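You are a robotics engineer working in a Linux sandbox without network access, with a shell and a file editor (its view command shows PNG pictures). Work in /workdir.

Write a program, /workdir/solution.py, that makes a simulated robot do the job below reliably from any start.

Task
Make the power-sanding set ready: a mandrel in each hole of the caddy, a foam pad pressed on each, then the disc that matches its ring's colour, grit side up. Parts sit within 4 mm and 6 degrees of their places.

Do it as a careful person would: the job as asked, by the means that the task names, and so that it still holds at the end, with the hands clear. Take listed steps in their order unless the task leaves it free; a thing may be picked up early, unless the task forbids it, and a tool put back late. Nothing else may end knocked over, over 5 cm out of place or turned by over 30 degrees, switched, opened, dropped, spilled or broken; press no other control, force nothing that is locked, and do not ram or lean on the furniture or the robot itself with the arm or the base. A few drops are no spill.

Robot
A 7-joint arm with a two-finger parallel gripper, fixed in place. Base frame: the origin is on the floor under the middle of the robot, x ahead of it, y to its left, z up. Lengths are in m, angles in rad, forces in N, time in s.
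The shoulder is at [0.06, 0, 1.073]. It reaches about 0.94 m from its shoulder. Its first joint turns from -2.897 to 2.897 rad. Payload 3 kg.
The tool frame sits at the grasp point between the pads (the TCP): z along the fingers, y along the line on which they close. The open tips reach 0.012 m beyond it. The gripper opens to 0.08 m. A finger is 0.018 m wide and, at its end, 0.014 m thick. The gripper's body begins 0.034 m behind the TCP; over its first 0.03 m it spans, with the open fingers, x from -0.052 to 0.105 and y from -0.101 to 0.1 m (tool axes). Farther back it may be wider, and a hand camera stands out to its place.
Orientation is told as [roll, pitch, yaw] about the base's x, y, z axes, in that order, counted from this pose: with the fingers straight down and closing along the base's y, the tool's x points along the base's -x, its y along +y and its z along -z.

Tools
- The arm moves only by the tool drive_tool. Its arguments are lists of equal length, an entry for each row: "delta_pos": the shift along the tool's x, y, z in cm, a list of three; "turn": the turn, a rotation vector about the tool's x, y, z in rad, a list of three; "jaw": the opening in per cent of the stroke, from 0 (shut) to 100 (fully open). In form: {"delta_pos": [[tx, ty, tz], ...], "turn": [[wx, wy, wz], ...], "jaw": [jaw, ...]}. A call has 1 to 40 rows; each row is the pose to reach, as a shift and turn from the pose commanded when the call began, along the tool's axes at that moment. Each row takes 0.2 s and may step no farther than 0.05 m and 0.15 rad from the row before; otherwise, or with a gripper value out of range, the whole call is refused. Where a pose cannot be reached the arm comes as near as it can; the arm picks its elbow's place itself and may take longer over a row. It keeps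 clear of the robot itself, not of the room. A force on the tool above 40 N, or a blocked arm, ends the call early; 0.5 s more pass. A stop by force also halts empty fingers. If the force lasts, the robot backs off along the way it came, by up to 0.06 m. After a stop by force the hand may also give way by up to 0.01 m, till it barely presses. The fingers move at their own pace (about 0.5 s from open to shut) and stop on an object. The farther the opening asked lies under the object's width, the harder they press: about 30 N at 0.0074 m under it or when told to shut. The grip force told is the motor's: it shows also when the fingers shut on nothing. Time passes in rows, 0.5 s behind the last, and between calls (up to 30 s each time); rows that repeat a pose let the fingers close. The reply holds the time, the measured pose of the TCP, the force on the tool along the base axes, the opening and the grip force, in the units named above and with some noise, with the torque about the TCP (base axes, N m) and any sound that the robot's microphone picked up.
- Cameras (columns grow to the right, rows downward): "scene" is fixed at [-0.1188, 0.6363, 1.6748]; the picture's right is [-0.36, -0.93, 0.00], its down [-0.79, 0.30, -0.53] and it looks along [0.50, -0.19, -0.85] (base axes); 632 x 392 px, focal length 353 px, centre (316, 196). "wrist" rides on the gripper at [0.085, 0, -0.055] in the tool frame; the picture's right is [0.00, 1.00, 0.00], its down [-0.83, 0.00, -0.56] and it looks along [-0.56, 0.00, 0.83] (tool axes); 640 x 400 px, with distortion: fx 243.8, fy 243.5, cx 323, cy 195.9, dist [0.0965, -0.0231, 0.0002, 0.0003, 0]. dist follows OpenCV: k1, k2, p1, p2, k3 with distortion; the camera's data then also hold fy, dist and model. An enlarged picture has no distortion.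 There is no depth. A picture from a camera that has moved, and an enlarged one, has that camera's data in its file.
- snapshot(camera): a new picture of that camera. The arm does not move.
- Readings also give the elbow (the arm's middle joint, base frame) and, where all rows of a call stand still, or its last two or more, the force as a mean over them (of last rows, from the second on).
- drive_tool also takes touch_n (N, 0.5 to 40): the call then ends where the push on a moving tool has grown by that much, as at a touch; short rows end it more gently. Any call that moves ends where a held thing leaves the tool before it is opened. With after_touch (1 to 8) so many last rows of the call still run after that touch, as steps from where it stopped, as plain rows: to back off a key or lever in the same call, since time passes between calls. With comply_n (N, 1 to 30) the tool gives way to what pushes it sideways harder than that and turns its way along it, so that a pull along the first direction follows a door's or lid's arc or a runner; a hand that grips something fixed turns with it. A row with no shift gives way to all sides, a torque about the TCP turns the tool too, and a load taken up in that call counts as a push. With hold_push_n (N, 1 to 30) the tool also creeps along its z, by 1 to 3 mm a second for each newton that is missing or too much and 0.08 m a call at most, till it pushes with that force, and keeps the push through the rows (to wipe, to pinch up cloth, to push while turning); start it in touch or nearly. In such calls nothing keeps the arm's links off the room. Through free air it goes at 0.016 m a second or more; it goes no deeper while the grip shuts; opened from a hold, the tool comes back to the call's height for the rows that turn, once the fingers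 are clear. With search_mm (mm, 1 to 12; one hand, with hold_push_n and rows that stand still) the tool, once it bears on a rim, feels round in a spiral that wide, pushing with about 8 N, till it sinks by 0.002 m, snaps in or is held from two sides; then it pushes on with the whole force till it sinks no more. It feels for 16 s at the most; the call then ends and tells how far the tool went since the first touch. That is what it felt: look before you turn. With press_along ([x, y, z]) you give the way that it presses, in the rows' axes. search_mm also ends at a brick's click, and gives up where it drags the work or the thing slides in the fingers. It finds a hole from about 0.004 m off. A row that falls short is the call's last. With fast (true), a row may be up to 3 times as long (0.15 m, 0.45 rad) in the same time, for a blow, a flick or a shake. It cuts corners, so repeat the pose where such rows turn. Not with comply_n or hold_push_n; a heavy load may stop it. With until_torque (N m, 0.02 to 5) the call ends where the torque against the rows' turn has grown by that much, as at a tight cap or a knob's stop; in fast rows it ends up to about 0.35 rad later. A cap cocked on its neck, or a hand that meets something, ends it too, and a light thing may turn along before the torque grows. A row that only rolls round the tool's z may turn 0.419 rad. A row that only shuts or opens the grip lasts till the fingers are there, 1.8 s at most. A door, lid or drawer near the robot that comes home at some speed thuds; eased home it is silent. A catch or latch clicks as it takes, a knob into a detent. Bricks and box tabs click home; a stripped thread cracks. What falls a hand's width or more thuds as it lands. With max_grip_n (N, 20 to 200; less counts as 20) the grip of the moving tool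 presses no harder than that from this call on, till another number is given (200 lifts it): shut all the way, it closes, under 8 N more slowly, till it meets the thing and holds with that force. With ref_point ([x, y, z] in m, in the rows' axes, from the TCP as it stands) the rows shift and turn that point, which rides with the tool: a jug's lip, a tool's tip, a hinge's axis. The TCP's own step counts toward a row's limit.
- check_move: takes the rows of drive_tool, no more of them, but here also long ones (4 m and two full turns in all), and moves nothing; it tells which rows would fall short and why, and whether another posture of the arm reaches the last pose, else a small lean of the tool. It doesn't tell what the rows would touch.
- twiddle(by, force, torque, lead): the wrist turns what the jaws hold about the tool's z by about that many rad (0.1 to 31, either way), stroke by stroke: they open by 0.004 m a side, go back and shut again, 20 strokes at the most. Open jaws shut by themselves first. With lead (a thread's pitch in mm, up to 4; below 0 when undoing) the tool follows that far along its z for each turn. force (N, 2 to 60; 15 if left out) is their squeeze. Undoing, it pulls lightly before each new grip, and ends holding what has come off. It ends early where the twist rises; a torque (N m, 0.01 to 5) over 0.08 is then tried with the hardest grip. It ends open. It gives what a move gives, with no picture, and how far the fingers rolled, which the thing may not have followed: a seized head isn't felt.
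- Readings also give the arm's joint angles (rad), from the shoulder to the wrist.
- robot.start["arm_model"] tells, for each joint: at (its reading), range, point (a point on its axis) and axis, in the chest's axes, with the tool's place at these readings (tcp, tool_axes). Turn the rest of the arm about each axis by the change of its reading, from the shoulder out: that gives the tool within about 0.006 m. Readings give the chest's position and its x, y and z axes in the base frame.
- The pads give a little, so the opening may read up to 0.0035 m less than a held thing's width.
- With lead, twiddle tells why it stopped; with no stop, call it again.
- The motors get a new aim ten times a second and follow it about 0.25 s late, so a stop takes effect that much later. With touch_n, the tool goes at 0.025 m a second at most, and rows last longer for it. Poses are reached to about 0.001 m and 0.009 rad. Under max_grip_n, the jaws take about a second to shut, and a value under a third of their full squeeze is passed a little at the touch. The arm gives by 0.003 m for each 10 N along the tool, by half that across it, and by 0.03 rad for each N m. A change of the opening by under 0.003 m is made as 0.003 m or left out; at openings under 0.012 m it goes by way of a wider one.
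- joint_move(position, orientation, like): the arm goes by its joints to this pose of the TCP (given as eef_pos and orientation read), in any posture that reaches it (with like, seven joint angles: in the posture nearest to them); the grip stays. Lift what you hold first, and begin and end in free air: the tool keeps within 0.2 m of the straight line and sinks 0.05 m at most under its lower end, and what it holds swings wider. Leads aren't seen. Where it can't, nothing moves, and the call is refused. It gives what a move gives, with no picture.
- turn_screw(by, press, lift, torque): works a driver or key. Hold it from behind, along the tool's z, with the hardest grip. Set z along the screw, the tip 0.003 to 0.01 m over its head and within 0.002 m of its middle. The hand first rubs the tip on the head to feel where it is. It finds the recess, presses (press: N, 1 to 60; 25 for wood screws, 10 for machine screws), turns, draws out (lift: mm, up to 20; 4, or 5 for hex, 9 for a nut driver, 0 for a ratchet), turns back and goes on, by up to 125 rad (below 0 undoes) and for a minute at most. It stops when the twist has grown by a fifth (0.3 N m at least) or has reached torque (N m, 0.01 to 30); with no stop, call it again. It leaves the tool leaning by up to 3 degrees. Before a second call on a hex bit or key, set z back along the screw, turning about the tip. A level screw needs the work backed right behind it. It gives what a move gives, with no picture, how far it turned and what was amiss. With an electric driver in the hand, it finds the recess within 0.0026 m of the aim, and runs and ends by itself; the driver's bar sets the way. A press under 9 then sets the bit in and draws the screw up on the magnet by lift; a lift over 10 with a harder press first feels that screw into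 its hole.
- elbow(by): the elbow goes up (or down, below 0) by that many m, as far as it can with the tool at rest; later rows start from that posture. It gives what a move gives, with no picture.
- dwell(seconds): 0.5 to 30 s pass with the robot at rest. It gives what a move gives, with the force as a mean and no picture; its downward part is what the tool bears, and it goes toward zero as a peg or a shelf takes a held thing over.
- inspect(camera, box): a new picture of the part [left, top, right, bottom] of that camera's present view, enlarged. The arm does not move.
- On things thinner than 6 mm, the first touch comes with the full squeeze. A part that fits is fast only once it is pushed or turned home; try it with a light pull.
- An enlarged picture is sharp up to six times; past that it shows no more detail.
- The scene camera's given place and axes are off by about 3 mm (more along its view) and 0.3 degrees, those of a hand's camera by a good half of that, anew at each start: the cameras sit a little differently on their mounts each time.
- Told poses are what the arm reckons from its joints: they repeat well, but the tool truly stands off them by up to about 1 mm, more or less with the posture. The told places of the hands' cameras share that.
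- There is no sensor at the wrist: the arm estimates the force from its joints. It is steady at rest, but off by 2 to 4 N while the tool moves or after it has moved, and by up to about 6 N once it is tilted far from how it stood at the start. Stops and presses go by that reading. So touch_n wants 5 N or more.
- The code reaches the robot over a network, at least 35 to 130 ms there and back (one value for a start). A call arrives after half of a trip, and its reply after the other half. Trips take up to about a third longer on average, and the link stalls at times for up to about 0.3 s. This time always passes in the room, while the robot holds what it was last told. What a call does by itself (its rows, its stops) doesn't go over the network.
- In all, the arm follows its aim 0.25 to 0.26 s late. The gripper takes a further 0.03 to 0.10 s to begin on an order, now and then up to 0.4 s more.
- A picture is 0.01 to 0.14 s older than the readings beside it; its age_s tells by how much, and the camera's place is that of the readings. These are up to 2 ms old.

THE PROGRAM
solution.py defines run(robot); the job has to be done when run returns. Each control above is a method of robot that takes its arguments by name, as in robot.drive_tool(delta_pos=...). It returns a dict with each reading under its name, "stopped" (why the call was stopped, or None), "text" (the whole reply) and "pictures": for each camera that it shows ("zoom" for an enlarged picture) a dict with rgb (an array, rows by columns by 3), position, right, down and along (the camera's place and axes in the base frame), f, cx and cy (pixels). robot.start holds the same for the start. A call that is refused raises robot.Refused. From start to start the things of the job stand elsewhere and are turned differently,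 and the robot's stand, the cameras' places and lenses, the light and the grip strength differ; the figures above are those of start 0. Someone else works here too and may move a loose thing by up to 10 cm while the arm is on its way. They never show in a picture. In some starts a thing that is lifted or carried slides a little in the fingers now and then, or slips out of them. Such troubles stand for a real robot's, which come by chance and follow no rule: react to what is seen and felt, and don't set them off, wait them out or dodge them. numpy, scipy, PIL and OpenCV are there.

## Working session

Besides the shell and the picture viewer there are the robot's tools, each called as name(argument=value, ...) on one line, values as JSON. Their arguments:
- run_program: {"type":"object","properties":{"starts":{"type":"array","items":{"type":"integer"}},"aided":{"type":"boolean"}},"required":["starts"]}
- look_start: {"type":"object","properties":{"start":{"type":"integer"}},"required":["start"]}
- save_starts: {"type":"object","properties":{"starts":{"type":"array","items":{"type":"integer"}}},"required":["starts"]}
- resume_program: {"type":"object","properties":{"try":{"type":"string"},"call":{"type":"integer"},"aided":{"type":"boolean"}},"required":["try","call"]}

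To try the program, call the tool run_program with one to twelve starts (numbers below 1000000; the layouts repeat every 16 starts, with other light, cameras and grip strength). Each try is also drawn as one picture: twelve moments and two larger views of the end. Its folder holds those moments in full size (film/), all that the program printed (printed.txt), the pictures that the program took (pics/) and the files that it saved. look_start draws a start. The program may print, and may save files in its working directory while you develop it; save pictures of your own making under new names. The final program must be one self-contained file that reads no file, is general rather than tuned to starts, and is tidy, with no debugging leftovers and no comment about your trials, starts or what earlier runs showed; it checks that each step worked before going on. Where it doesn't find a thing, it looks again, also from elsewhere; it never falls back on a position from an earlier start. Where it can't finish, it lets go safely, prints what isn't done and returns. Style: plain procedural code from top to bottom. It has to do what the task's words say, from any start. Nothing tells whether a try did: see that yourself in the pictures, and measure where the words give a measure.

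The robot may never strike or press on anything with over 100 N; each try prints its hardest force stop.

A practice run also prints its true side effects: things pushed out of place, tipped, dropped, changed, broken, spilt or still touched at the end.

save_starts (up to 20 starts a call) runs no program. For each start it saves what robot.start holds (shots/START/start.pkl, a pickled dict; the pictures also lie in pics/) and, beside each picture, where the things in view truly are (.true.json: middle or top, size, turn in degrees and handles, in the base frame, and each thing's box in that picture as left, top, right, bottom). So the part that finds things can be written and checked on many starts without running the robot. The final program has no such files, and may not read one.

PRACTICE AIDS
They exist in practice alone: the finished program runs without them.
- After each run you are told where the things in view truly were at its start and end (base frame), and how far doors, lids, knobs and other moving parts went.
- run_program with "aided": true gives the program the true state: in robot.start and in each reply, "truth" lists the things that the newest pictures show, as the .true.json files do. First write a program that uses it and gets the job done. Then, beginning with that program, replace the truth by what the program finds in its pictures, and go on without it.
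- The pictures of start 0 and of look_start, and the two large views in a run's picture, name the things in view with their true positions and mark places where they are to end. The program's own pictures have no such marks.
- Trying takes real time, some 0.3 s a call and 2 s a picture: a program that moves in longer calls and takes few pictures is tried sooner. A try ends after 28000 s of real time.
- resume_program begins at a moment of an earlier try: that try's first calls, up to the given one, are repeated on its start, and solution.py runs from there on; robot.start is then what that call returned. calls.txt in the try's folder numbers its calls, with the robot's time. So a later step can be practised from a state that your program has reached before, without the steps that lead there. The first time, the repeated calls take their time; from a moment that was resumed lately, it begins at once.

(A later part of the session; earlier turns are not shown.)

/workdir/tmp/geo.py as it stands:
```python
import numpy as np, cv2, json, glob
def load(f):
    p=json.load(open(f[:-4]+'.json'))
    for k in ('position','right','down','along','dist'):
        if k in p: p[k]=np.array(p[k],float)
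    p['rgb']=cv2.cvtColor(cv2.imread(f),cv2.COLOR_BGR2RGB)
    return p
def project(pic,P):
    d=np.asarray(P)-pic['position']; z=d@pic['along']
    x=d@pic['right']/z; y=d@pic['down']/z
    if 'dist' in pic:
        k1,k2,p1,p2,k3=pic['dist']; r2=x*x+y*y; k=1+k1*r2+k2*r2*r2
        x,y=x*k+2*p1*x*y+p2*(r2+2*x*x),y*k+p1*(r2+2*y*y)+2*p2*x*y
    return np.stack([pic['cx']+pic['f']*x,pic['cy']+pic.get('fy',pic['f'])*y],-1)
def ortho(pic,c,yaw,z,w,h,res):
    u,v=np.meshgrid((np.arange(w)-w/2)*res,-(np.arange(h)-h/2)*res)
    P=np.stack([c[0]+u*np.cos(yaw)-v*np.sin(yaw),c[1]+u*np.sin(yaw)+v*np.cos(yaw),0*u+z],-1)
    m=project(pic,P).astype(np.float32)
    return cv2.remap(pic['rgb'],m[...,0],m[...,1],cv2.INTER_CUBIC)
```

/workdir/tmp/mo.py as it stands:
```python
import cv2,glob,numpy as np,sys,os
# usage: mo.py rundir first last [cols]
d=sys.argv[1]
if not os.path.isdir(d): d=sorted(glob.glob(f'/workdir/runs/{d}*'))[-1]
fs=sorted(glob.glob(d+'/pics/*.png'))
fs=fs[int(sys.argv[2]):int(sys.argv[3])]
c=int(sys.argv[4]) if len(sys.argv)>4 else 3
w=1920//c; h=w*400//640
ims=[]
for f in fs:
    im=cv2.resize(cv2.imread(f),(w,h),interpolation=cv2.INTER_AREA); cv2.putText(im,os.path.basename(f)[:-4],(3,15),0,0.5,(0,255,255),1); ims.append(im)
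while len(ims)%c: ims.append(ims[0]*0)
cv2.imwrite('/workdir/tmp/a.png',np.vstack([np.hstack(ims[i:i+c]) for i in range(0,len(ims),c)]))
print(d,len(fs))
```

run_program(starts=[4,5,6,7,8,9,10,11,12,13,14,15], aided=true)

```text
start 4: the program ran to its end; ended at 44 s after 37 calls; force stops 0; side effects: none; picture: runs/009_start4/film.png
truly, at the start (base frame, m): mandrel caddy middle [0.479, 0.303, 0.758], turned 140.0 degrees; sanding mandrel middle [0.315, 0.728, 0.763], turned -10.0 degrees; foam pad middle [0.569, 0.103, 0.754], turned 38.0 degrees; abrasive disc middle [0.826, 0.249, 0.76], turned -45.0 degrees; sanding mandrel middle [0.387, 0.509, 0.772], turned 156.0 degrees; foam pad middle [0.665, 0.088, 0.755], turned -45.0 degrees; abrasive disc middle [0.714, 0.253, 0.76], turned -45.0 degrees; sanding mandrel middle [0.257, 0.649, 0.763], turned -58.0 degrees; foam pad middle [0.724, -0.066, 0.746], turned 150.0 degrees; abrasive disc middle [0.884, 0.191, 0.76], turned -45.0 degrees; sanding mandrel middle [0.175, 0.488, 0.763], turned -70.0 degrees; foam pad middle [0.684, -0.001, 0.755], turned -51.0 degrees; abrasive disc middle [0.83, 0.137, 0.76], turned -45.0 degrees; sanding mandrel middle [0.398, 0.669, 0.772], turned -44.0 degrees; foam pad middle [0.718, 0.141, 0.755], turned -45.0 degrees; abrasive disc middle [0.772, 0.195, 0.76], turned -45.0 degrees
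truly, at the end (base frame, m): mandrel caddy middle [0.479, 0.303, 0.758], turned 140.0 degrees; foam pad middle [0.569, 0.103, 0.754], turned 38.0 degrees; abrasive disc middle [0.826, 0.249, 0.76], turned -45.0 degrees; sanding mandrel middle [0.387, 0.509, 0.772], turned 156.0 degrees; foam pad middle [0.665, 0.088, 0.755], turned -45.0 degrees; abrasive disc middle [0.714, 0.253, 0.76], turned -45.0 degrees; foam pad middle [0.724, -0.066, 0.746], turned 150.0 degrees; abrasive disc middle [0.884, 0.191, 0.76], turned -45.0 degrees; sanding mandrel middle [0.175, 0.488, 0.763], turned -70.0 degrees; foam pad middle [0.684, -0.001, 0.755], turned -51.0 degrees; abrasive disc middle [0.83, 0.137, 0.76], turned -45.0 degrees; foam pad middle [0.718, 0.141, 0.755], turned -45.0 degrees; abrasive disc middle [0.772, 0.195, 0.76], turned -45.0 degrees; sanding mandrel middle [0.457, 0.554, 0.772], turned -146.0 degrees; foam pad middle [0.735, 0.053, 0.755], turned -21.0 degrees; abrasive disc middle [0.768, 0.307, 0.76], turned -45.0 degrees

start 5: the program ran to its end; ended at 51 s after 43 calls; force stops 0; side effects: none; picture: runs/009_start5/film.png
truly, at the start (base frame, m): mandrel caddy middle [0.394, 0.28, 0.758], turned -149.0 degrees; sanding mandrel middle [0.091, 0.592, 0.763], turned 165.0 degrees; foam pad middle [0.498, 0.053, 0.755], turned 71.0 degrees; abrasive disc middle [0.739, 0.2, 0.76], turned -47.0 degrees; sanding mandrel middle [0.091, 0.474, 0.772], turned 119.0 degrees; foam pad middle [0.594, -0.019, 0.755], turned 36.0 degrees; abrasive disc middle [0.627, 0.208, 0.76], turned -47.0 degrees; sanding mandrel middle [0.169, 0.667, 0.763], turned -49.0 degrees; foam pad middle [0.651, -0.075, 0.751], turned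 -109.0 degrees; abrasive disc middle [0.794, 0.139, 0.76], turned -47.0 degrees; sanding mandrel middle [0.274, 0.478, 0.772], turned -49.0 degrees; foam pad middle [0.571, 0.156, 0.755], turned -47.0 degrees; abrasive disc middle [0.739, 0.088, 0.76], turned -47.0 degrees; sanding mandrel middle [0.239, 0.577, 0.772], turned -105.0 degrees; foam pad middle [0.627, 0.096, 0.755], turned -47.0 degrees; abrasive disc middle [0.683, 0.148, 0.76], turned -47.0 degrees
truly, at the end (base frame, m): mandrel caddy middle [0.394, 0.28, 0.758], turned -149.0 degrees; sanding mandrel middle [0.091, 0.592, 0.763], turned 165.0 degrees; abrasive disc middle [0.739, 0.2, 0.76], turned -47.0 degrees; sanding mandrel middle [0.091, 0.474, 0.772], turned 119.0 degrees; foam pad middle [0.594, -0.019, 0.755], turned 36.0 degrees; abrasive disc middle [0.627, 0.208, 0.76], turned -47.0 degrees; sanding mandrel middle [0.169, 0.667, 0.763], turned -49.0 degrees; foam pad middle [0.651, -0.075, 0.751], turned -109.0 degrees; abrasive disc middle [0.794, 0.139, 0.76], turned -47.0 degrees; sanding mandrel middle [0.274, 0.478, 0.772], turned -49.0 degrees; foam pad middle [0.571, 0.156, 0.755], turned -47.0 degrees; abrasive disc middle [0.739, 0.088, 0.76], turned -47.0 degrees; sanding mandrel middle [0.239, 0.577, 0.772], turned -105.0 degrees; foam pad middle [0.627, 0.096, 0.755], turned -47.0 degrees; abrasive disc middle [0.683, 0.148, 0.76], turned -47.0 degrees; sanding mandrel middle [0.338, 0.534, 0.772], turned -49.0 degrees

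start 6: the program ran to its end; ended at 39 s after 31 calls; force stops 0; side effects: none; picture: runs/009_start6/film.png
truly, at the start (base frame, m): mandrel caddy middle [0.304, 0.454, 0.758], turned -127.0 degrees; sanding mandrel middle [0.058, 0.768, 0.763], turned 154.0 degrees; foam pad middle [0.411, 0.245, 0.755], turned -3.0 degrees; abrasive disc middle [0.649, 0.359, 0.76], turned -44.0 degrees; sanding mandrel middle [0.08, 0.539, 0.772], turned 144.0 degrees; foam pad middle [0.486, 0.181, 0.755], turned -16.0 degrees; abrasive disc middle [0.537, 0.361, 0.76], turned -44.0 degrees; sanding mandrel middle [0.122, 0.678, 0.772], turned -47.0 degrees; foam pad middle [0.541, 0.11, 0.755], turned -158.0 degrees; abrasive disc middle [0.708, 0.302, 0.76], turned -44.0 degrees; sanding mandrel middle [0.183, 0.612, 0.772], turned -47.0 degrees; foam pad middle [0.484, 0.306, 0.755], turned -44.0 degrees; abrasive disc middle [0.655, 0.248, 0.76], turned -44.0 degrees; sanding mandrel middle [0.16, 0.854, 0.763], turned 115.0 degrees; foam pad middle [0.544, 0.25, 0.755], turned -44.0 degrees; abrasive disc middle [0.596, 0.304, 0.76], turned -44.0 degrees
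truly, at the end (base frame, m): mandrel caddy middle [0.304, 0.454, 0.758], turned -127.0 degrees; sanding mandrel middle [0.058, 0.768, 0.763], turned 154.0 degrees; foam pad middle [0.411, 0.245, 0.755], turned -3.0 degrees; abrasive disc middle [0.649, 0.359, 0.76], turned -44.0 degrees; sanding mandrel middle [0.08, 0.539, 0.772], turned 144.0 degrees; foam pad middle [0.486, 0.181, 0.755], turned -16.0 degrees; abrasive disc middle [0.537, 0.361, 0.76], turned -44.0 degrees; sanding mandrel middle [0.122, 0.678, 0.772], turned -47.0 degrees; foam pad middle [0.541, 0.11, 0.755], turned -158.0 degrees; abrasive disc middle [0.708, 0.302, 0.76], turned -44.0 degrees; sanding mandrel middle [0.183, 0.612, 0.772], turned -47.0 degrees; foam pad middle [0.484, 0.306, 0.755], turned -44.0 degrees; abrasive disc middle [0.655, 0.248, 0.76], turned -44.0 degrees; sanding mandrel middle [0.16, 0.854, 0.763], turned 115.0 degrees; foam pad middle [0.544, 0.25, 0.755], turned -44.0 degrees; abrasive disc middle [0.596, 0.304, 0.76], turned -44.0 degrees

start 7: the program crashed; ended at 29 s after 22 calls; force stops 0; side effects: none; picture: runs/009_start7/film.png
truly, at the start (base frame, m): mandrel caddy middle [0.389, 0.352, 0.758], turned -46.0 degrees; sanding mandrel middle [0.112, 0.521, 0.772], turned -52.0 degrees; foam pad middle [0.433, 0.12, 0.755], turned 49.0 degrees; abrasive disc middle [0.684, 0.249, 0.76], turned -45.0 degrees; sanding mandrel middle [0.16, 0.394, 0.772], turned 11.0 degrees; foam pad middle [0.536, 0.077, 0.755], turned 76.0 degrees; abrasive disc middle [0.573, 0.253, 0.76], turned -45.0 degrees; sanding mandrel middle [0.021, 0.567, 0.763], turned -30.0 degrees; foam pad middle [0.633, -0.021, 0.746], turned 52.0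 degrees; abrasive disc middle [0.742, 0.191, 0.76], turned -45.0 degrees; sanding mandrel middle [0.293, 0.513, 0.772], turned -33.0 degrees; foam pad middle [0.519, 0.2, 0.755], turned -45.0 degrees; abrasive disc middle [0.689, 0.137, 0.76], turned -45.0 degrees; sanding mandrel middle [0.149, 0.691, 0.763], turned -27.0 degrees; foam pad middle [0.69, 0.037, 0.746], turned 130.0 degrees; abrasive disc middle [0.631, 0.195, 0.76], turned -45.0 degrees
truly, at the end (base frame, m): mandrel caddy middle [0.389, 0.352, 0.758], turned -46.0 degrees; sanding mandrel middle [0.112, 0.521, 0.772], turned -52.0 degrees; foam pad middle [0.433, 0.12, 0.755], turned 49.0 degrees; abrasive disc middle [0.684, 0.249, 0.76], turned -45.0 degrees; sanding mandrel middle [0.16, 0.394, 0.772], turned 11.0 degrees; foam pad middle [0.536, 0.077, 0.755], turned 76.0 degrees; abrasive disc middle [0.573, 0.253, 0.76], turned -45.0 degrees; sanding mandrel middle [0.021, 0.567, 0.763], turned -30.0 degrees; foam pad middle [0.633, -0.021, 0.746], turned 52.0 degrees; abrasive disc middle [0.742, 0.191, 0.76], turned -45.0 degrees; sanding mandrel middle [0.293, 0.513, 0.772], turned -33.0 degrees; foam pad middle [0.519, 0.2, 0.755], turned -45.0 degrees; abrasive disc middle [0.689, 0.137, 0.76], turned -45.0 degrees; sanding mandrel middle [0.149, 0.691, 0.763], turned -27.0 degrees; foam pad middle [0.69, 0.037, 0.746], turned 130.0 degrees; abrasive disc middle [0.631, 0.195, 0.76], turned -45.0 degrees
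Traceback (most recent call last):
  File "solution.py", line 75, in run
    todo+=[[t for t in parts if t['name']=='abrasive disc'][int(c[0]*1000)%6]]
           ~~~~~~~~~~~~~~~~~~~~~~~~~~~~~~~~~~~~~~~~~~~~~~~~^^^^^^^^^^^^^^^^^^
IndexError: list index out of range

start 8: the program ran to its end; ended at 52 s after 43 calls; force stops 0; side effects: none; picture: runs/009_start8/film.png
truly, at the start (base frame, m): mandrel caddy middle [0.546, 0.291, 0.758], turned -126.0 degrees; sanding mandrel middle [0.272, 0.401, 0.772], turned 2.0 degrees; foam pad middle [0.553, 0.075, 0.755], turned 133.0 degrees; abrasive disc middle [0.82, 0.185, 0.76], turned -45.0 degrees; sanding mandrel middle [0.124, 0.474, 0.763], turned -140.0 degrees; foam pad middle [0.63, 0.018, 0.755], turned -92.0 degrees; abrasive disc middle [0.709, 0.189, 0.76], turned -45.0 degrees; sanding mandrel middle [0.225, 0.551, 0.763], turned 73.0 degrees; foam pad middle [0.732, -0.088, 0.753], turned -48.0 degrees; abrasive disc middle [0.878, 0.126, 0.76], turned -45.0 degrees; sanding mandrel middle [0.367, 0.348, 0.757], turned -150.0 degrees; foam pad middle [0.655, 0.136, 0.755], turned -45.0 degrees; abrasive disc middle [0.824, 0.073, 0.76], turned -45.0 degrees; foam pad middle [0.713, 0.077, 0.755], turned -45.0 degrees; abrasive disc middle [0.766, 0.131, 0.76], turned -45.0 degrees; sanding mandrel middle [0.506, 0.677, 0.763], turned -79.0 degrees
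truly, at the end (base frame, m): mandrel caddy middle [0.546, 0.291, 0.758], turned -126.0 degrees; sanding mandrel middle [0.272, 0.401, 0.772], turned 2.0 degrees; foam pad middle [0.553, 0.075, 0.755], turned 133.0 degrees; abrasive disc middle [0.82, 0.185, 0.76], turned -45.0 degrees; sanding mandrel middle [0.124, 0.474, 0.763], turned -140.0 degrees; foam pad middle [0.63, 0.018, 0.755], turned -92.0 degrees; abrasive disc middle [0.709, 0.189, 0.76], turned -45.0 degrees; sanding mandrel middle [0.225, 0.551, 0.763], turned 73.0 degrees; foam pad middle [0.732, -0.088, 0.753], turned -48.0 degrees; abrasive disc middle [0.878, 0.126, 0.76], turned -45.0 degrees; sanding mandrel middle [0.367, 0.348, 0.757], turned -150.0 degrees; foam pad middle [0.655, 0.136, 0.755], turned -45.0 degrees; abrasive disc middle [0.824, 0.073, 0.76], turned -45.0 degrees; sanding mandrel middle [0.347, 0.664, 0.763], turned 136.0 degrees; foam pad middle [0.713, 0.077, 0.755], turned -45.0 degrees; abrasive disc middle [0.766, 0.131, 0.76], turned -45.0 degrees

start 9: the program ran to its end; ended at 44 s after 37 calls; force stops 0; side effects: none; picture: runs/009_start9/film.png
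truly, at the start (base frame, m): mandrel caddy middle [0.49, 0.395, 0.758], turned -44.0 degrees; sanding mandrel middle [0.181, 0.598, 0.772], turned -33.0 degrees; foam pad middle [0.562, 0.195, 0.755], turned 172.0 degrees; abrasive disc middle [0.79, 0.285, 0.76], turned -45.0 degrees; sanding mandrel middle [0.261, 0.42, 0.763], turned 9.0 degrees; foam pad middle [0.634, 0.138, 0.755], turned 20.0 degrees; abrasive disc middle [0.679, 0.289, 0.76], turned -45.0 degrees; foam pad middle [0.693, 0.014, 0.755], turned 177.0 degrees; abrasive disc middle [0.848, 0.227, 0.76], turned -45.0 degrees; sanding mandrel middle [0.385, 0.54, 0.772], turned 41.0 degrees; foam pad middle [0.625, 0.235, 0.755], turned -45.0 degrees; abrasive disc middle [0.795, 0.173, 0.76], turned -45.0 degrees; sanding mandrel middle [0.304, 0.762, 0.763], turned -88.0 degrees; foam pad middle [0.75, 0.072, 0.755], turned -37.0 degrees; abrasive disc middle [0.737, 0.231, 0.76], turned -45.0 degrees; sanding mandrel middle [0.508, 0.597, 0.763], turned -143.0 degrees
truly, at the end (base frame, m): mandrel caddy middle [0.49, 0.395, 0.758], turned -44.0 degrees; sanding mandrel middle [0.181, 0.598, 0.772], turned -33.0 degrees; foam pad middle [0.562, 0.195, 0.755], turned 172.0 degrees; abrasive disc middle [0.79, 0.285, 0.76], turned -45.0 degrees; sanding mandrel middle [0.261, 0.42, 0.763], turned 9.0 degrees; foam pad middle [0.634, 0.138, 0.755], turned 20.0 degrees; abrasive disc middle [0.679, 0.289, 0.76], turned -45.0 degrees; sanding mandrel middle [0.228, 0.682, 0.757], turned -118.0 degrees; foam pad middle [0.693, 0.014, 0.755], turned 177.0 degrees; abrasive disc middle [0.848, 0.227, 0.76], turned -45.0 degrees; sanding mandrel middle [0.385, 0.54, 0.772], turned 41.0 degrees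; foam pad middle [0.625, 0.235, 0.755], turned -45.0 degrees; abrasive disc middle [0.795, 0.173, 0.76], turned -45.0 degrees; foam pad middle [0.75, 0.072, 0.755], turned -37.0 degrees; abrasive disc middle [0.737, 0.231, 0.76], turned -45.0 degrees; sanding mandrel middle [0.508, 0.597, 0.763], turned -143.0 degrees

start 10: the program ran to its end; ended at 41 s after 31 calls; force stops 0; side effects: none; picture: runs/009_start10/film.png
truly, at the start (base frame, m): mandrel caddy middle [0.341, 0.383, 0.758], turned -57.0 degrees; sanding mandrel middle [0.054, 0.642, 0.763], turned 161.0 degrees; foam pad middle [0.389, 0.171, 0.755], turned -132.0 degrees; abrasive disc middle [0.649, 0.284, 0.76], turned -45.0 degrees; sanding mandrel middle [0.082, 0.448, 0.763], turned 134.0 degrees; foam pad middle [0.472, 0.111, 0.755], turned 9.0 degrees; abrasive disc middle [0.537, 0.288, 0.76], turned -45.0 degrees; sanding mandrel middle [0.229, 0.713, 0.772], turned 85.0 degrees; foam pad middle [0.495, 0.228, 0.755], turned -139.0 degrees; abrasive disc middle [0.707, 0.226, 0.76], turned -45.0 degrees; sanding mandrel middle [0.026, 0.515, 0.763], turned -2.0 degrees; foam pad middle [0.568, -0.022, 0.746], turned -90.0 degrees; abrasive disc middle [0.653, 0.173, 0.76], turned -45.0 degrees; sanding mandrel middle [0.167, 0.77, 0.763], turned -106.0 degrees; foam pad middle [0.573, 0.147, 0.755], turned 33.0 degrees; abrasive disc middle [0.595, 0.231, 0.76], turned -45.0 degrees
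truly, at the end (base frame, m): mandrel caddy middle [0.341, 0.383, 0.758], turned -57.0 degrees; sanding mandrel middle [0.054, 0.642, 0.763], turned 161.0 degrees; foam pad middle [0.389, 0.171, 0.755], turned -132.0 degrees; abrasive disc middle [0.649, 0.284, 0.76], turned -45.0 degrees; sanding mandrel middle [0.082, 0.448, 0.763], turned 134.0 degrees; foam pad middle [0.472, 0.111, 0.755], turned 9.0 degrees; abrasive disc middle [0.537, 0.288, 0.76], turned -45.0 degrees; sanding mandrel middle [0.229, 0.713, 0.772], turned 85.0 degrees; foam pad middle [0.495, 0.228, 0.755], turned -139.0 degrees; abrasive disc middle [0.707, 0.226, 0.76], turned -45.0 degrees; sanding mandrel middle [0.026, 0.515, 0.763], turned -2.0 degrees; foam pad middle [0.568, -0.022, 0.746], turned -90.0 degrees; abrasive disc middle [0.653, 0.173, 0.76], turned -45.0 degrees; sanding mandrel middle [0.167, 0.77, 0.763], turned -106.0 degrees; foam pad middle [0.573, 0.147, 0.755], turned 33.0 degrees; abrasive disc middle [0.595, 0.231, 0.76], turned -45.0 degrees

start 11: the program ran to its end; ended at 48 s after 43 calls; force stops 0; side effects: none; picture: runs/009_start11/film.png
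truly, at the start (base frame, m): mandrel caddy middle [0.354, 0.405, 0.758], turned -54.0 degrees; sanding mandrel middle [0.034, 0.626, 0.763], turned 42.0 degrees; foam pad middle [0.437, 0.184, 0.755], turned -47.0 degrees; abrasive disc middle [0.659, 0.281, 0.76], turned -47.0 degrees; sanding mandrel middle [0.109, 0.487, 0.772], turned 26.0 degrees; foam pad middle [0.488, 0.037, 0.752], turned -49.0 degrees; abrasive disc middle [0.548, 0.289, 0.76], turned -47.0 degrees; sanding mandrel middle [0.085, 0.72, 0.763], turned 148.0 degrees; foam pad middle [0.488, 0.246, 0.755], turned 14.0 degrees; abrasive disc middle [0.715, 0.222, 0.76], turned -47.0 degrees; sanding mandrel middle [0.203, 0.568, 0.772], turned -45.0 degrees; foam pad middle [0.361, 0.169, 0.752], turned -143.0 degrees; abrasive disc middle [0.66, 0.169, 0.76], turned -47.0 degrees; sanding mandrel middle [0.199, 0.692, 0.772], turned -45.0 degrees; foam pad middle [0.549, 0.177, 0.755], turned -47.0 degrees; abrasive disc middle [0.604, 0.229, 0.76], turned -47.0 degrees
truly, at the end (base frame, m): mandrel caddy middle [0.354, 0.405, 0.758], turned -54.0 degrees; sanding mandrel middle [0.034, 0.626, 0.763], turned 42.0 degrees; foam pad middle [0.437, 0.184, 0.755], turned -47.0 degrees; abrasive disc middle [0.659, 0.281, 0.76], turned -47.0 degrees; sanding mandrel middle [0.109, 0.487, 0.772], turned 26.0 degrees; foam pad middle [0.488, 0.037, 0.752], turned -49.0 degrees; abrasive disc middle [0.548, 0.289, 0.76], turned -47.0 degrees; sanding mandrel middle [0.085, 0.72, 0.763], turned 148.0 degrees; foam pad middle [0.488, 0.246, 0.755], turned 14.0 degrees; abrasive disc middle [0.715, 0.222, 0.76], turned -47.0 degrees; sanding mandrel middle [0.203, 0.568, 0.772], turned -45.0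 degrees; foam pad middle [0.361, 0.169, 0.752], turned -143.0 degrees; abrasive disc middle [0.66, 0.169, 0.76], turned -47.0 degrees; sanding mandrel middle [0.199, 0.692, 0.772], turned -45.0 degrees; foam pad middle [0.549, 0.177, 0.755], turned -47.0 degrees; abrasive disc middle [0.604, 0.229, 0.76], turned -47.0 degrees

start 12: the program ran to its end; ended at 38 s after 31 calls; force stops 0; side effects: none; picture: runs/009_start12/film.png
truly, at the start (base frame, m): mandrel caddy middle [0.39, 0.399, 0.758], turned -47.0 degrees; sanding mandrel middle [0.201, 0.603, 0.772], turned -172.0 degrees; foam pad middle [0.466, 0.199, 0.755], turned 165.0 degrees; abrasive disc middle [0.708, 0.298, 0.76], turned -44.0 degrees; sanding mandrel middle [0.159, 0.451, 0.763], turned 178.0 degrees; foam pad middle [0.558, 0.121, 0.755], turned -108.0 degrees; abrasive disc middle [0.596, 0.3, 0.76], turned -44.0 degrees; sanding mandrel middle [0.122, 0.704, 0.763], turned 36.0 degrees; foam pad middle [0.615, 0.04, 0.755], turned 129.0 degrees; abrasive disc middle [0.767, 0.242, 0.76], turned -44.0 degrees; sanding mandrel middle [0.284, 0.576, 0.772], turned -44.0 degrees; foam pad middle [0.525, 0.269, 0.755], turned -57.0 degrees; abrasive disc middle [0.715, 0.187, 0.76], turned -44.0 degrees; sanding mandrel middle [0.195, 0.776, 0.763], turned -124.0 degrees; foam pad middle [0.603, 0.189, 0.755], turned -44.0 degrees; abrasive disc middle [0.655, 0.244, 0.76], turned -44.0 degrees
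truly, at the end (base frame, m): mandrel caddy middle [0.39, 0.399, 0.758], turned -47.0 degrees; sanding mandrel middle [0.201, 0.603, 0.772], turned -172.0 degrees; foam pad middle [0.466, 0.199, 0.755], turned 165.0 degrees; abrasive disc middle [0.708, 0.298, 0.76], turned -44.0 degrees; sanding mandrel middle [0.159, 0.451, 0.763], turned 178.0 degrees; foam pad middle [0.558, 0.121, 0.755], turned -108.0 degrees; abrasive disc middle [0.596, 0.3, 0.76], turned -44.0 degrees; sanding mandrel middle [0.122, 0.704, 0.763], turned 36.0 degrees; foam pad middle [0.615, 0.04, 0.755], turned 129.0 degrees; abrasive disc middle [0.767, 0.242, 0.76], turned -44.0 degrees; sanding mandrel middle [0.284, 0.576, 0.772], turned -44.0 degrees; foam pad middle [0.525, 0.269, 0.755], turned -57.0 degrees; abrasive disc middle [0.715, 0.187, 0.76], turned -44.0 degrees; sanding mandrel middle [0.195, 0.776, 0.763], turned -124.0 degrees; foam pad middle [0.603, 0.189, 0.755], turned -44.0 degrees; abrasive disc middle [0.655, 0.244, 0.76], turned -44.0 degrees

start 13: the program ran to its end; ended at 41 s after 31 calls; force stops 0; side effects: none; picture: runs/009_start13/film.png
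truly, at the start (base frame, m): mandrel caddy middle [0.451, 0.45, 0.758], turned 39.0 degrees; foam pad middle [0.511, 0.19, 0.755], turned 144.0 degrees; abrasive disc middle [0.755, 0.32, 0.76], turned -45.0 degrees; sanding mandrel middle [0.197, 0.469, 0.763], turned 151.0 degrees; foam pad middle [0.616, 0.13, 0.755], turned -109.0 degrees; abrasive disc middle [0.643, 0.324, 0.76], turned -45.0 degrees; sanding mandrel middle [0.151, 0.732, 0.763], turned -158.0 degrees; foam pad middle [0.658, 0.055, 0.755], turned -149.0 degrees; abrasive disc middle [0.813, 0.262, 0.76], turned -45.0 degrees; sanding mandrel middle [0.283, 0.497, 0.763], turned 144.0 degrees; foam pad middle [0.544, 0.28, 0.755], turned 24.0 degrees; abrasive disc middle [0.759, 0.208, 0.76], turned -45.0 degrees; sanding mandrel middle [0.095, 0.66, 0.763], turned 74.0 degrees; foam pad middle [0.697, 0.166, 0.755], turned 108.0 degrees; abrasive disc middle [0.701, 0.266, 0.76], turned -45.0 degrees; foam pad middle [0.778, 0.119, 0.746], turned 104.0 degrees
truly, at the end (base frame, m): mandrel caddy middle [0.451, 0.45, 0.758], turned 39.0 degrees; sanding mandrel middle [0.256, 0.827, 0.763], turned 115.0 degrees; foam pad middle [0.511, 0.19, 0.755], turned 144.0 degrees; abrasive disc middle [0.755, 0.32, 0.76], turned -45.0 degrees; sanding mandrel middle [0.197, 0.469, 0.763], turned 151.0 degrees; foam pad middle [0.616, 0.13, 0.755], turned -109.0 degrees; abrasive disc middle [0.643, 0.324, 0.76], turned -45.0 degrees; foam pad middle [0.658, 0.055, 0.755], turned -149.0 degrees; abrasive disc middle [0.813, 0.262, 0.76], turned -45.0 degrees; sanding mandrel middle [0.283, 0.497, 0.763], turned 144.0 degrees; foam pad middle [0.544, 0.28, 0.755], turned 24.0 degrees; abrasive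 disc middle [0.759, 0.208, 0.76], turned -45.0 degrees; sanding mandrel middle [0.095, 0.66, 0.763], turned 74.0 degrees; foam pad middle [0.697, 0.166, 0.755], turned 108.0 degrees; abrasive disc middle [0.701, 0.266, 0.76], turned -45.0 degrees; sanding mandrel middle [0.413, 0.792, 0.763], turned -142.0 degrees

start 14: the program ran to its end; ended at 44 s after 37 calls; force stops 0; side effects: none; picture: runs/009_start14/film.png
truly, at the start (base frame, m): mandrel caddy middle [0.676, 0.028, 0.758], turned -88.0 degrees; sanding mandrel middle [0.589, 0.447, 0.763], turned 105.0 degrees; foam pad middle [0.515, -0.137, 0.752], turned -41.0 degrees; abrasive disc middle [0.81, -0.258, 0.76], turned -90.0 degrees; sanding mandrel middle [0.622, 0.211, 0.772], turned -4.0 degrees; foam pad middle [0.539, -0.415, 0.746], turned 106.0 degrees; abrasive disc middle [0.734, -0.176, 0.76], turned -90.0 degrees; sanding mandrel middle [0.702, 0.345, 0.772], turned -90.0 degrees; foam pad middle [0.582, -0.34, 0.755], turned -90.0 degrees; abrasive disc middle [0.81, -0.34, 0.76], turned -90.0 degrees; sanding mandrel middle [0.533, 0.238, 0.763], turned -126.0 degrees; foam pad middle [0.658, -0.176, 0.755], turned -90.0 degrees; abrasive disc middle [0.734, -0.34, 0.76], turned -90.0 degrees; sanding mandrel middle [0.697, 0.442, 0.763], turned -127.0 degrees; foam pad middle [0.721, -0.416, 0.746], turned -76.0 degrees; abrasive disc middle [0.734, -0.258, 0.76], turned -90.0 degrees
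truly, at the end (base frame, m): mandrel caddy middle [0.676, 0.028, 0.758], turned -88.0 degrees; foam pad middle [0.515, -0.137, 0.752], turned -41.0 degrees; abrasive disc middle [0.81, -0.258, 0.76], turned -90.0 degrees; foam pad middle [0.539, -0.415, 0.746], turned 106.0 degrees; abrasive disc middle [0.734, -0.176, 0.76], turned -90.0 degrees; sanding mandrel middle [0.702, 0.345, 0.772], turned -90.0 degrees; foam pad middle [0.582, -0.34, 0.755], turned -90.0 degrees; abrasive disc middle [0.81, -0.34, 0.76], turned -90.0 degrees; foam pad middle [0.658, -0.176, 0.755], turned -90.0 degrees; abrasive disc middle [0.734, -0.34, 0.76], turned -90.0 degrees; sanding mandrel middle [0.697, 0.442, 0.763], turned -127.0 degrees; foam pad middle [0.721, -0.416, 0.746], turned -76.0 degrees; abrasive disc middle [0.734, -0.258, 0.76], turned -90.0 degrees; sanding mandrel middle [0.827, 0.426, 0.763], turned 135.0 degrees; foam pad middle [0.634, -0.413, 0.746], turned 104.0 degrees; abrasive disc middle [0.81, -0.176, 0.76], turned -90.0 degrees

start 15: the program ran to its end; ended at 46 s after 43 calls; force stops 0; side effects: none; picture: runs/009_start15/film.png
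truly, at the start (base frame, m): mandrel caddy middle [0.625, -0.059, 0.758], turned -177.0 degrees; sanding mandrel middle [0.541, 0.36, 0.763], turned -111.0 degrees; foam pad middle [0.471, -0.251, 0.753], turned -47.0 degrees; abrasive disc middle [0.76, -0.358, 0.76], turned -90.0 degrees; sanding mandrel middle [0.48, 0.197, 0.763], turned 95.0 degrees; foam pad middle [0.532, -0.358, 0.755], turned -90.0 degrees; abrasive disc middle [0.684, -0.276, 0.76], turned -90.0 degrees; sanding mandrel middle [0.66, 0.227, 0.772], turned -93.0 degrees; foam pad middle [0.465, -0.483, 0.752], turned 111.0 degrees; abrasive disc middle [0.76, -0.44, 0.76], turned -90.0 degrees; sanding mandrel middle [0.611, 0.097, 0.772], turned 102.0 degrees; foam pad middle [0.608, -0.276, 0.755], turned -90.0 degrees; abrasive disc middle [0.684, -0.44, 0.76], turned -90.0 degrees; sanding mandrel middle [0.719, 0.341, 0.763], turned -173.0 degrees; foam pad middle [0.608, -0.358, 0.755], turned -90.0 degrees; abrasive disc middle [0.684, -0.358, 0.76], turned -90.0 degrees
truly, at the end (base frame, m): mandrel caddy middle [0.625, -0.059, 0.758], turned -177.0 degrees; sanding mandrel middle [0.541, 0.36, 0.763], turned -111.0 degrees; foam pad middle [0.471, -0.251, 0.753], turned -47.0 degrees; abrasive disc middle [0.76, -0.358, 0.76], turned -90.0 degrees; sanding mandrel middle [0.48, 0.197, 0.763], turned 95.0 degrees; foam pad middle [0.532, -0.358, 0.755], turned -90.0 degrees; abrasive disc middle [0.684, -0.276, 0.76], turned -90.0 degrees; sanding mandrel middle [0.66, 0.227, 0.772], turned -93.0 degrees; foam pad middle [0.465, -0.483, 0.752], turned 111.0 degrees; abrasive disc middle [0.76, -0.44, 0.76], turned -90.0 degrees; sanding mandrel middle [0.611, 0.097,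 0.772], turned 102.0 degrees; foam pad middle [0.608, -0.276, 0.755], turned -90.0 degrees; abrasive disc middle [0.684, -0.44, 0.76], turned -90.0 degrees; sanding mandrel middle [0.719, 0.341, 0.763], turned -173.0 degrees; foam pad middle [0.608, -0.358, 0.755], turned -90.0 degrees; abrasive disc middle [0.684, -0.358, 0.76], turned -90.0 degrees
```

```bash
cd /workdir
python3 - <<'E'
import json,glob,numpy as np
for f in sorted(glob.glob('runs/00[89]_*/truth.json'),key=lambda f:int(f.split('start')[1].split('/')[0])):
    T=json.load(open(f))['things']
    n=lambda s:sum(t['name']==s for t in T)
    far=sorted([(round(float(np.hypot(t['centre'][0]-.06,t['centre'][1])),2),t['name'][:4]) for t in T if t['name'] in('foam pad','sanding mandrel','abrasive disc')])
    print(f.split('/')[1],n('sanding mandrel'),n('foam pad'),n('abrasive disc'),far[0],far[-2:],[(t['name'][:4],t['tilt']) for t in T if t['tilt']>3], [(t['name'],t['centre'],t['size'],t['yaw'],t['tilt']) for t in T if t['name'] not in('foam pad','sanding mandrel','abrasive disc','mandrel caddy')])
E
cat runs/009*/printed.txt | grep -v -i -E "trace|File|\^|todo|got =" | head -40
```

```text
008_start0 6 6 5 (0.5, 'foam') [(0.82, 'abra'), (0.89, 'sand')] [('foam', 12)] []
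008_start1 5 5 5 (0.38, 'foam') [(0.69, 'abra'), (0.73, 'abra')] [] []
008_start2 6 5 5 (0.44, 'sand') [(0.81, 'abra'), (0.85, 'abra')] [('foam', 14), ('foam', 20)] []
008_start3 6 6 5 (0.48, 'sand') [(0.83, 'foam'), (0.84, 'sand')] [] []
009_start4 6 6 6 (0.5, 'sand') [(0.81, 'abra'), (0.85, 'abra')] [('foam', 19)] []
009_start5 6 6 6 (0.44, 'foam') [(0.71, 'abra'), (0.75, 'abra')] [('foam', 13), ('foam', 16)] []
009_start6 5 5 5 (0.43, 'foam') [(0.77, 'sand'), (0.86, 'sand')] [] []
009_start8 6 5 5 (0.45, 'sand') [(0.81, 'sand'), (0.83, 'abra')] [('foam', 18), ('sand', 68)] []
009_start9 6 5 5 (0.47, 'sand') [(0.8, 'sand'), (0.82, 'abra')] [('sand', 67)] []
009_start10 6 6 6 (0.37, 'foam') [(0.73, 'sand'), (0.78, 'sand')] [] []
009_start11 6 6 6 (0.35, 'foam') [(0.72, 'sand'), (0.88, 'sand')] [('foam', 14), ('foam', 14)] [('bare mandrels board', [0.167, 0.596, 0.756], [0.19, 0.28, 0.033], -45.0, 0), ('sanding set leaflet', [0.545, 0.628, 0.873], [0.42, 0.193, 0.265], -44.0, 0), ('pads and discs board', [0.572, 0.199, 0.749], [0.25, 0.32, 0.018], -47.0, 0)]
009_start12 6 5 6 (0.45, 'foam') [(0.75, 'abra'), (0.79, 'sand')] [] [('bare mandrels board', [0.249, 0.604, 0.756], [0.19, 0.28, 0.033], -44.0, 0), ('sanding set leaflet', [0.611, 0.632, 0.873], [0.42, 0.193, 0.265], -45.0, 0)]
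009_start13 5 6 5 (0.49, 'foam') [(0.8, 'abra'), (0.85, 'sand')] [] []
009_start14 6 6 6 (0.48, 'foam') [(0.82, 'abra'), (0.88, 'sand')] [('foam', 13)] [('sanding set leaflet', [0.985, -0.006, 0.873], [0.42, 0.193, 0.265], -86.0, 0), ('pads and discs board', [0.69, -0.258, 0.749], [0.25, 0.32, 0.018], -90.0, 0), ('bare mandrels board', [0.697, 0.3, 0.756], [0.19, 0.28, 0.033], -90.0, 0)]
009_start15 5 5 5 (0.46, 'sand') [(0.79, 'abra'), (0.83, 'abra')] [('foam', 16), ('foam', 13)] []
IndexError: list index out of range
```

```bash
cd /workdir/tmp; cat > col.py <<'E'
from geo import *
rows=[]
def hsv(c):
    c=np.float32(c).reshape(1,1,3)/255; h=cv2.cvtColor(c,cv2.COLOR_RGB2HSV)[0,0]; return h
def samp(p,P):
    u=project(p,np.array(P)); 
    if not(3<u[0]<636 and 3<u[1]<255): return None
    return np.median(p['rgb'][int(u[1])-2:int(u[1])+3,int(u[0])-2:int(u[0])+3].reshape(-1,3),0)
for f in sorted(glob.glob('../runs/00[89]_*/truth.json'),key=lambda f:int(f.split('start')[1].split('/')[0])):
    T=json.load(open(f))['things']; d=f[:-10]
    p=load(d+'pics/006_wrist.png') if glob.glob(d+'pics/006_wrist.png') else None
    if p is None: continue
    c=[t for t in T if t['name']=='mandrel caddy'][0]; y=np.radians(c['yaw']); ex=np.array([np.cos(y),np.sin(y),0]); ey=np.array([-np.sin(y),np.cos(y),0]); C=np.array(c['centre'])+[0,0,.018]
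    out=[]
    for b in (0.054,-0.038):
        for a in (-.08,0,.08):
            s=samp(p,C+(a+0.018)*ex+b*ey)
            out.append('-' if s is None else '%d/%.2f/%.2f'%tuple(hsv(s)))
    w=samp(p,C+0.04*ex+0.005*ey)
    pads=[hsv(s) for s in [samp(p,np.array(t['centre'])+[0,0,.006]) for t in T if t['name']=='foam pad'] if s is not None]
    man=[hsv(s) for s in [samp(p,np.array(t['centre'])+[0,0,.023]) for t in T if t['name']=='sanding mandrel'] if s is not None]
    tb=[hsv(s) for s in [samp(p,np.array(t['centre'])+[dx,dy,-.02]) for t in T if t['name']=='sanding mandrel' and t['centre'][2]<.765 for dx,dy in((.06,0),(0,.06),(-.06,0),(0,-.06))] if s is not None]
    print(d[-8:-1],' '.join(out),'| cad %d/%.2f/%.2f'%tuple(hsv(w)),'| pad %d/%.2f/%.2f'%tuple(np.median(pads,0)),'smin %.2f'%np.min(pads,0)[1],'| tab %d/%.2f/%.2f'%tuple(np.median(tb,0)),'| man V %.2f'%np.max(man,0)[2])
E
python3 col.py; python3 - <<'E'
from geo import *
ims=[]
for s in (5,9,12):
    for f in sorted(glob.glob(f'../runs/009_start{s}/pics/*wrist.png'))[2:4]:
        p=load(f); h=cv2.cvtColor(cv2.GaussianBlur(p['rgb'],(0,0),1).astype(np.float32)/255,cv2.COLOR_RGB2HSV)
        S=np.clip((h[...,1]-0.3)*600,0,255).astype(np.uint8)
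        ims.append(np.vstack([p['rgb'][:300,:,::-1],cv2.cvtColor(S[:300],cv2.COLOR_GRAY2BGR)]))
cv2.imwrite('a.png',np.vstack([np.hstack(ims[0::2]),np.hstack(ims[1::2])]))
E
```

```text
_start0 4/0.64/0.73 42/0.69/0.96 129/0.49/0.65 219/0.47/0.75 279/0.33/0.70 59/0.02/1.00 | cad 30/0.41/0.85 | pad 32/0.59/0.84 smin 0.59 | tab 33/0.42/0.53 | man V 0.18
_start1 1/0.45/0.54 42/0.54/0.71 131/0.36/0.52 219/0.50/0.57 274/0.31/0.54 47/0.05/0.78 | cad 33/0.41/0.61 | pad 33/0.59/0.63 smin 0.59 | tab 34/0.44/0.39 | man V 0.11
_start2 3/0.49/0.51 41/0.61/0.69 125/0.46/0.49 220/0.41/0.53 280/0.35/0.49 43/0.09/0.80 | cad 32/0.45/0.63 | pad 32/0.61/0.62 smin 0.61 | tab 33/0.45/0.43 | man V 0.13
_start3 7/0.53/0.54 42/0.64/0.74 121/0.47/0.51 217/0.40/0.55 290/0.30/0.51 43/0.14/0.87 | cad 34/0.48/0.68 | pad 33/0.63/0.75 smin 0.63 | tab 34/0.47/0.44 | man V 0.14
_start4 3/0.46/0.66 43/0.60/0.80 127/0.43/0.53 218/0.44/0.61 278/0.32/0.51 47/0.07/0.81 | cad 33/0.43/0.66 | pad 33/0.60/0.72 smin 0.60 | tab 34/0.43/0.51 | man V 0.16
_start6 3/0.48/0.63 41/0.52/0.87 128/0.38/0.57 220/0.47/0.60 278/0.32/0.60 33/0.08/0.83 | cad 31/0.41/0.71 | pad 33/0.59/0.75 smin 0.59 | tab 33/0.43/0.51 | man V 0.15
_start8 5/0.57/0.71 43/0.58/0.91 128/0.33/0.71 217/0.48/0.72 278/0.32/0.63 55/0.05/1.00 | cad 33/0.41/0.79 | pad 34/0.59/0.82 smin 0.58 | tab 36/0.41/0.64 | man V 0.36
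_start9 6/0.57/0.61 40/0.67/0.79 117/0.42/0.52 220/0.37/0.50 296/0.27/0.47 32/0.16/0.81 | cad 31/0.49/0.63 | pad 31/0.64/0.69 smin 0.64 | tab 32/0.49/0.50 | man V 0.16
start10 5/0.42/0.70 45/0.49/0.91 129/0.33/0.70 217/0.48/0.72 274/0.30/0.68 87/0.04/1.00 | cad 35/0.38/0.79 | pad 35/0.58/0.80 smin 0.58 | tab 38/0.42/0.55 | man V 0.16
start11 6/0.54/0.62 39/0.61/0.84 112/0.35/0.60 218/0.37/0.58 303/0.25/0.56 36/0.16/0.92 | cad 31/0.48/0.73 | pad 32/0.65/0.76 smin 0.64 | tab 33/0.51/0.49 | man V 0.16
start12 2/0.50/0.50 43/0.58/0.67 131/0.37/0.54 218/0.48/0.59 275/0.30/0.57 68/0.03/0.82 | cad 33/0.39/0.66 | pad 34/0.58/0.68 smin 0.58 | tab 35/0.41/0.44 | man V 0.13
start13 5/0.50/0.56 41/0.61/0.74 125/0.45/0.52 219/0.40/0.58 283/0.32/0.52 38/0.11/0.86 | cad 32/0.45/0.67 | pad 31/0.62/0.69 smin 0.61 | tab 33/0.46/0.47 | man V 0.14
start14 2/0.52/0.64 44/0.62/0.84 133/0.48/0.58 219/0.47/0.66 269/0.35/0.60 90/0.02/0.87 | cad 33/0.37/0.73 | pad 34/0.56/0.71 smin 0.56 | tab 35/0.38/0.50 | man V 0.15
start15 2/0.50/0.52 49/0.51/0.65 139/0.41/0.57 217/0.58/0.60 260/0.35/0.50 164/0.06/0.79 | cad 38/0.35/0.58 | pad 37/0.54/0.64 smin 0.53 | tab 42/0.34/0.42 | man V 0.13
```

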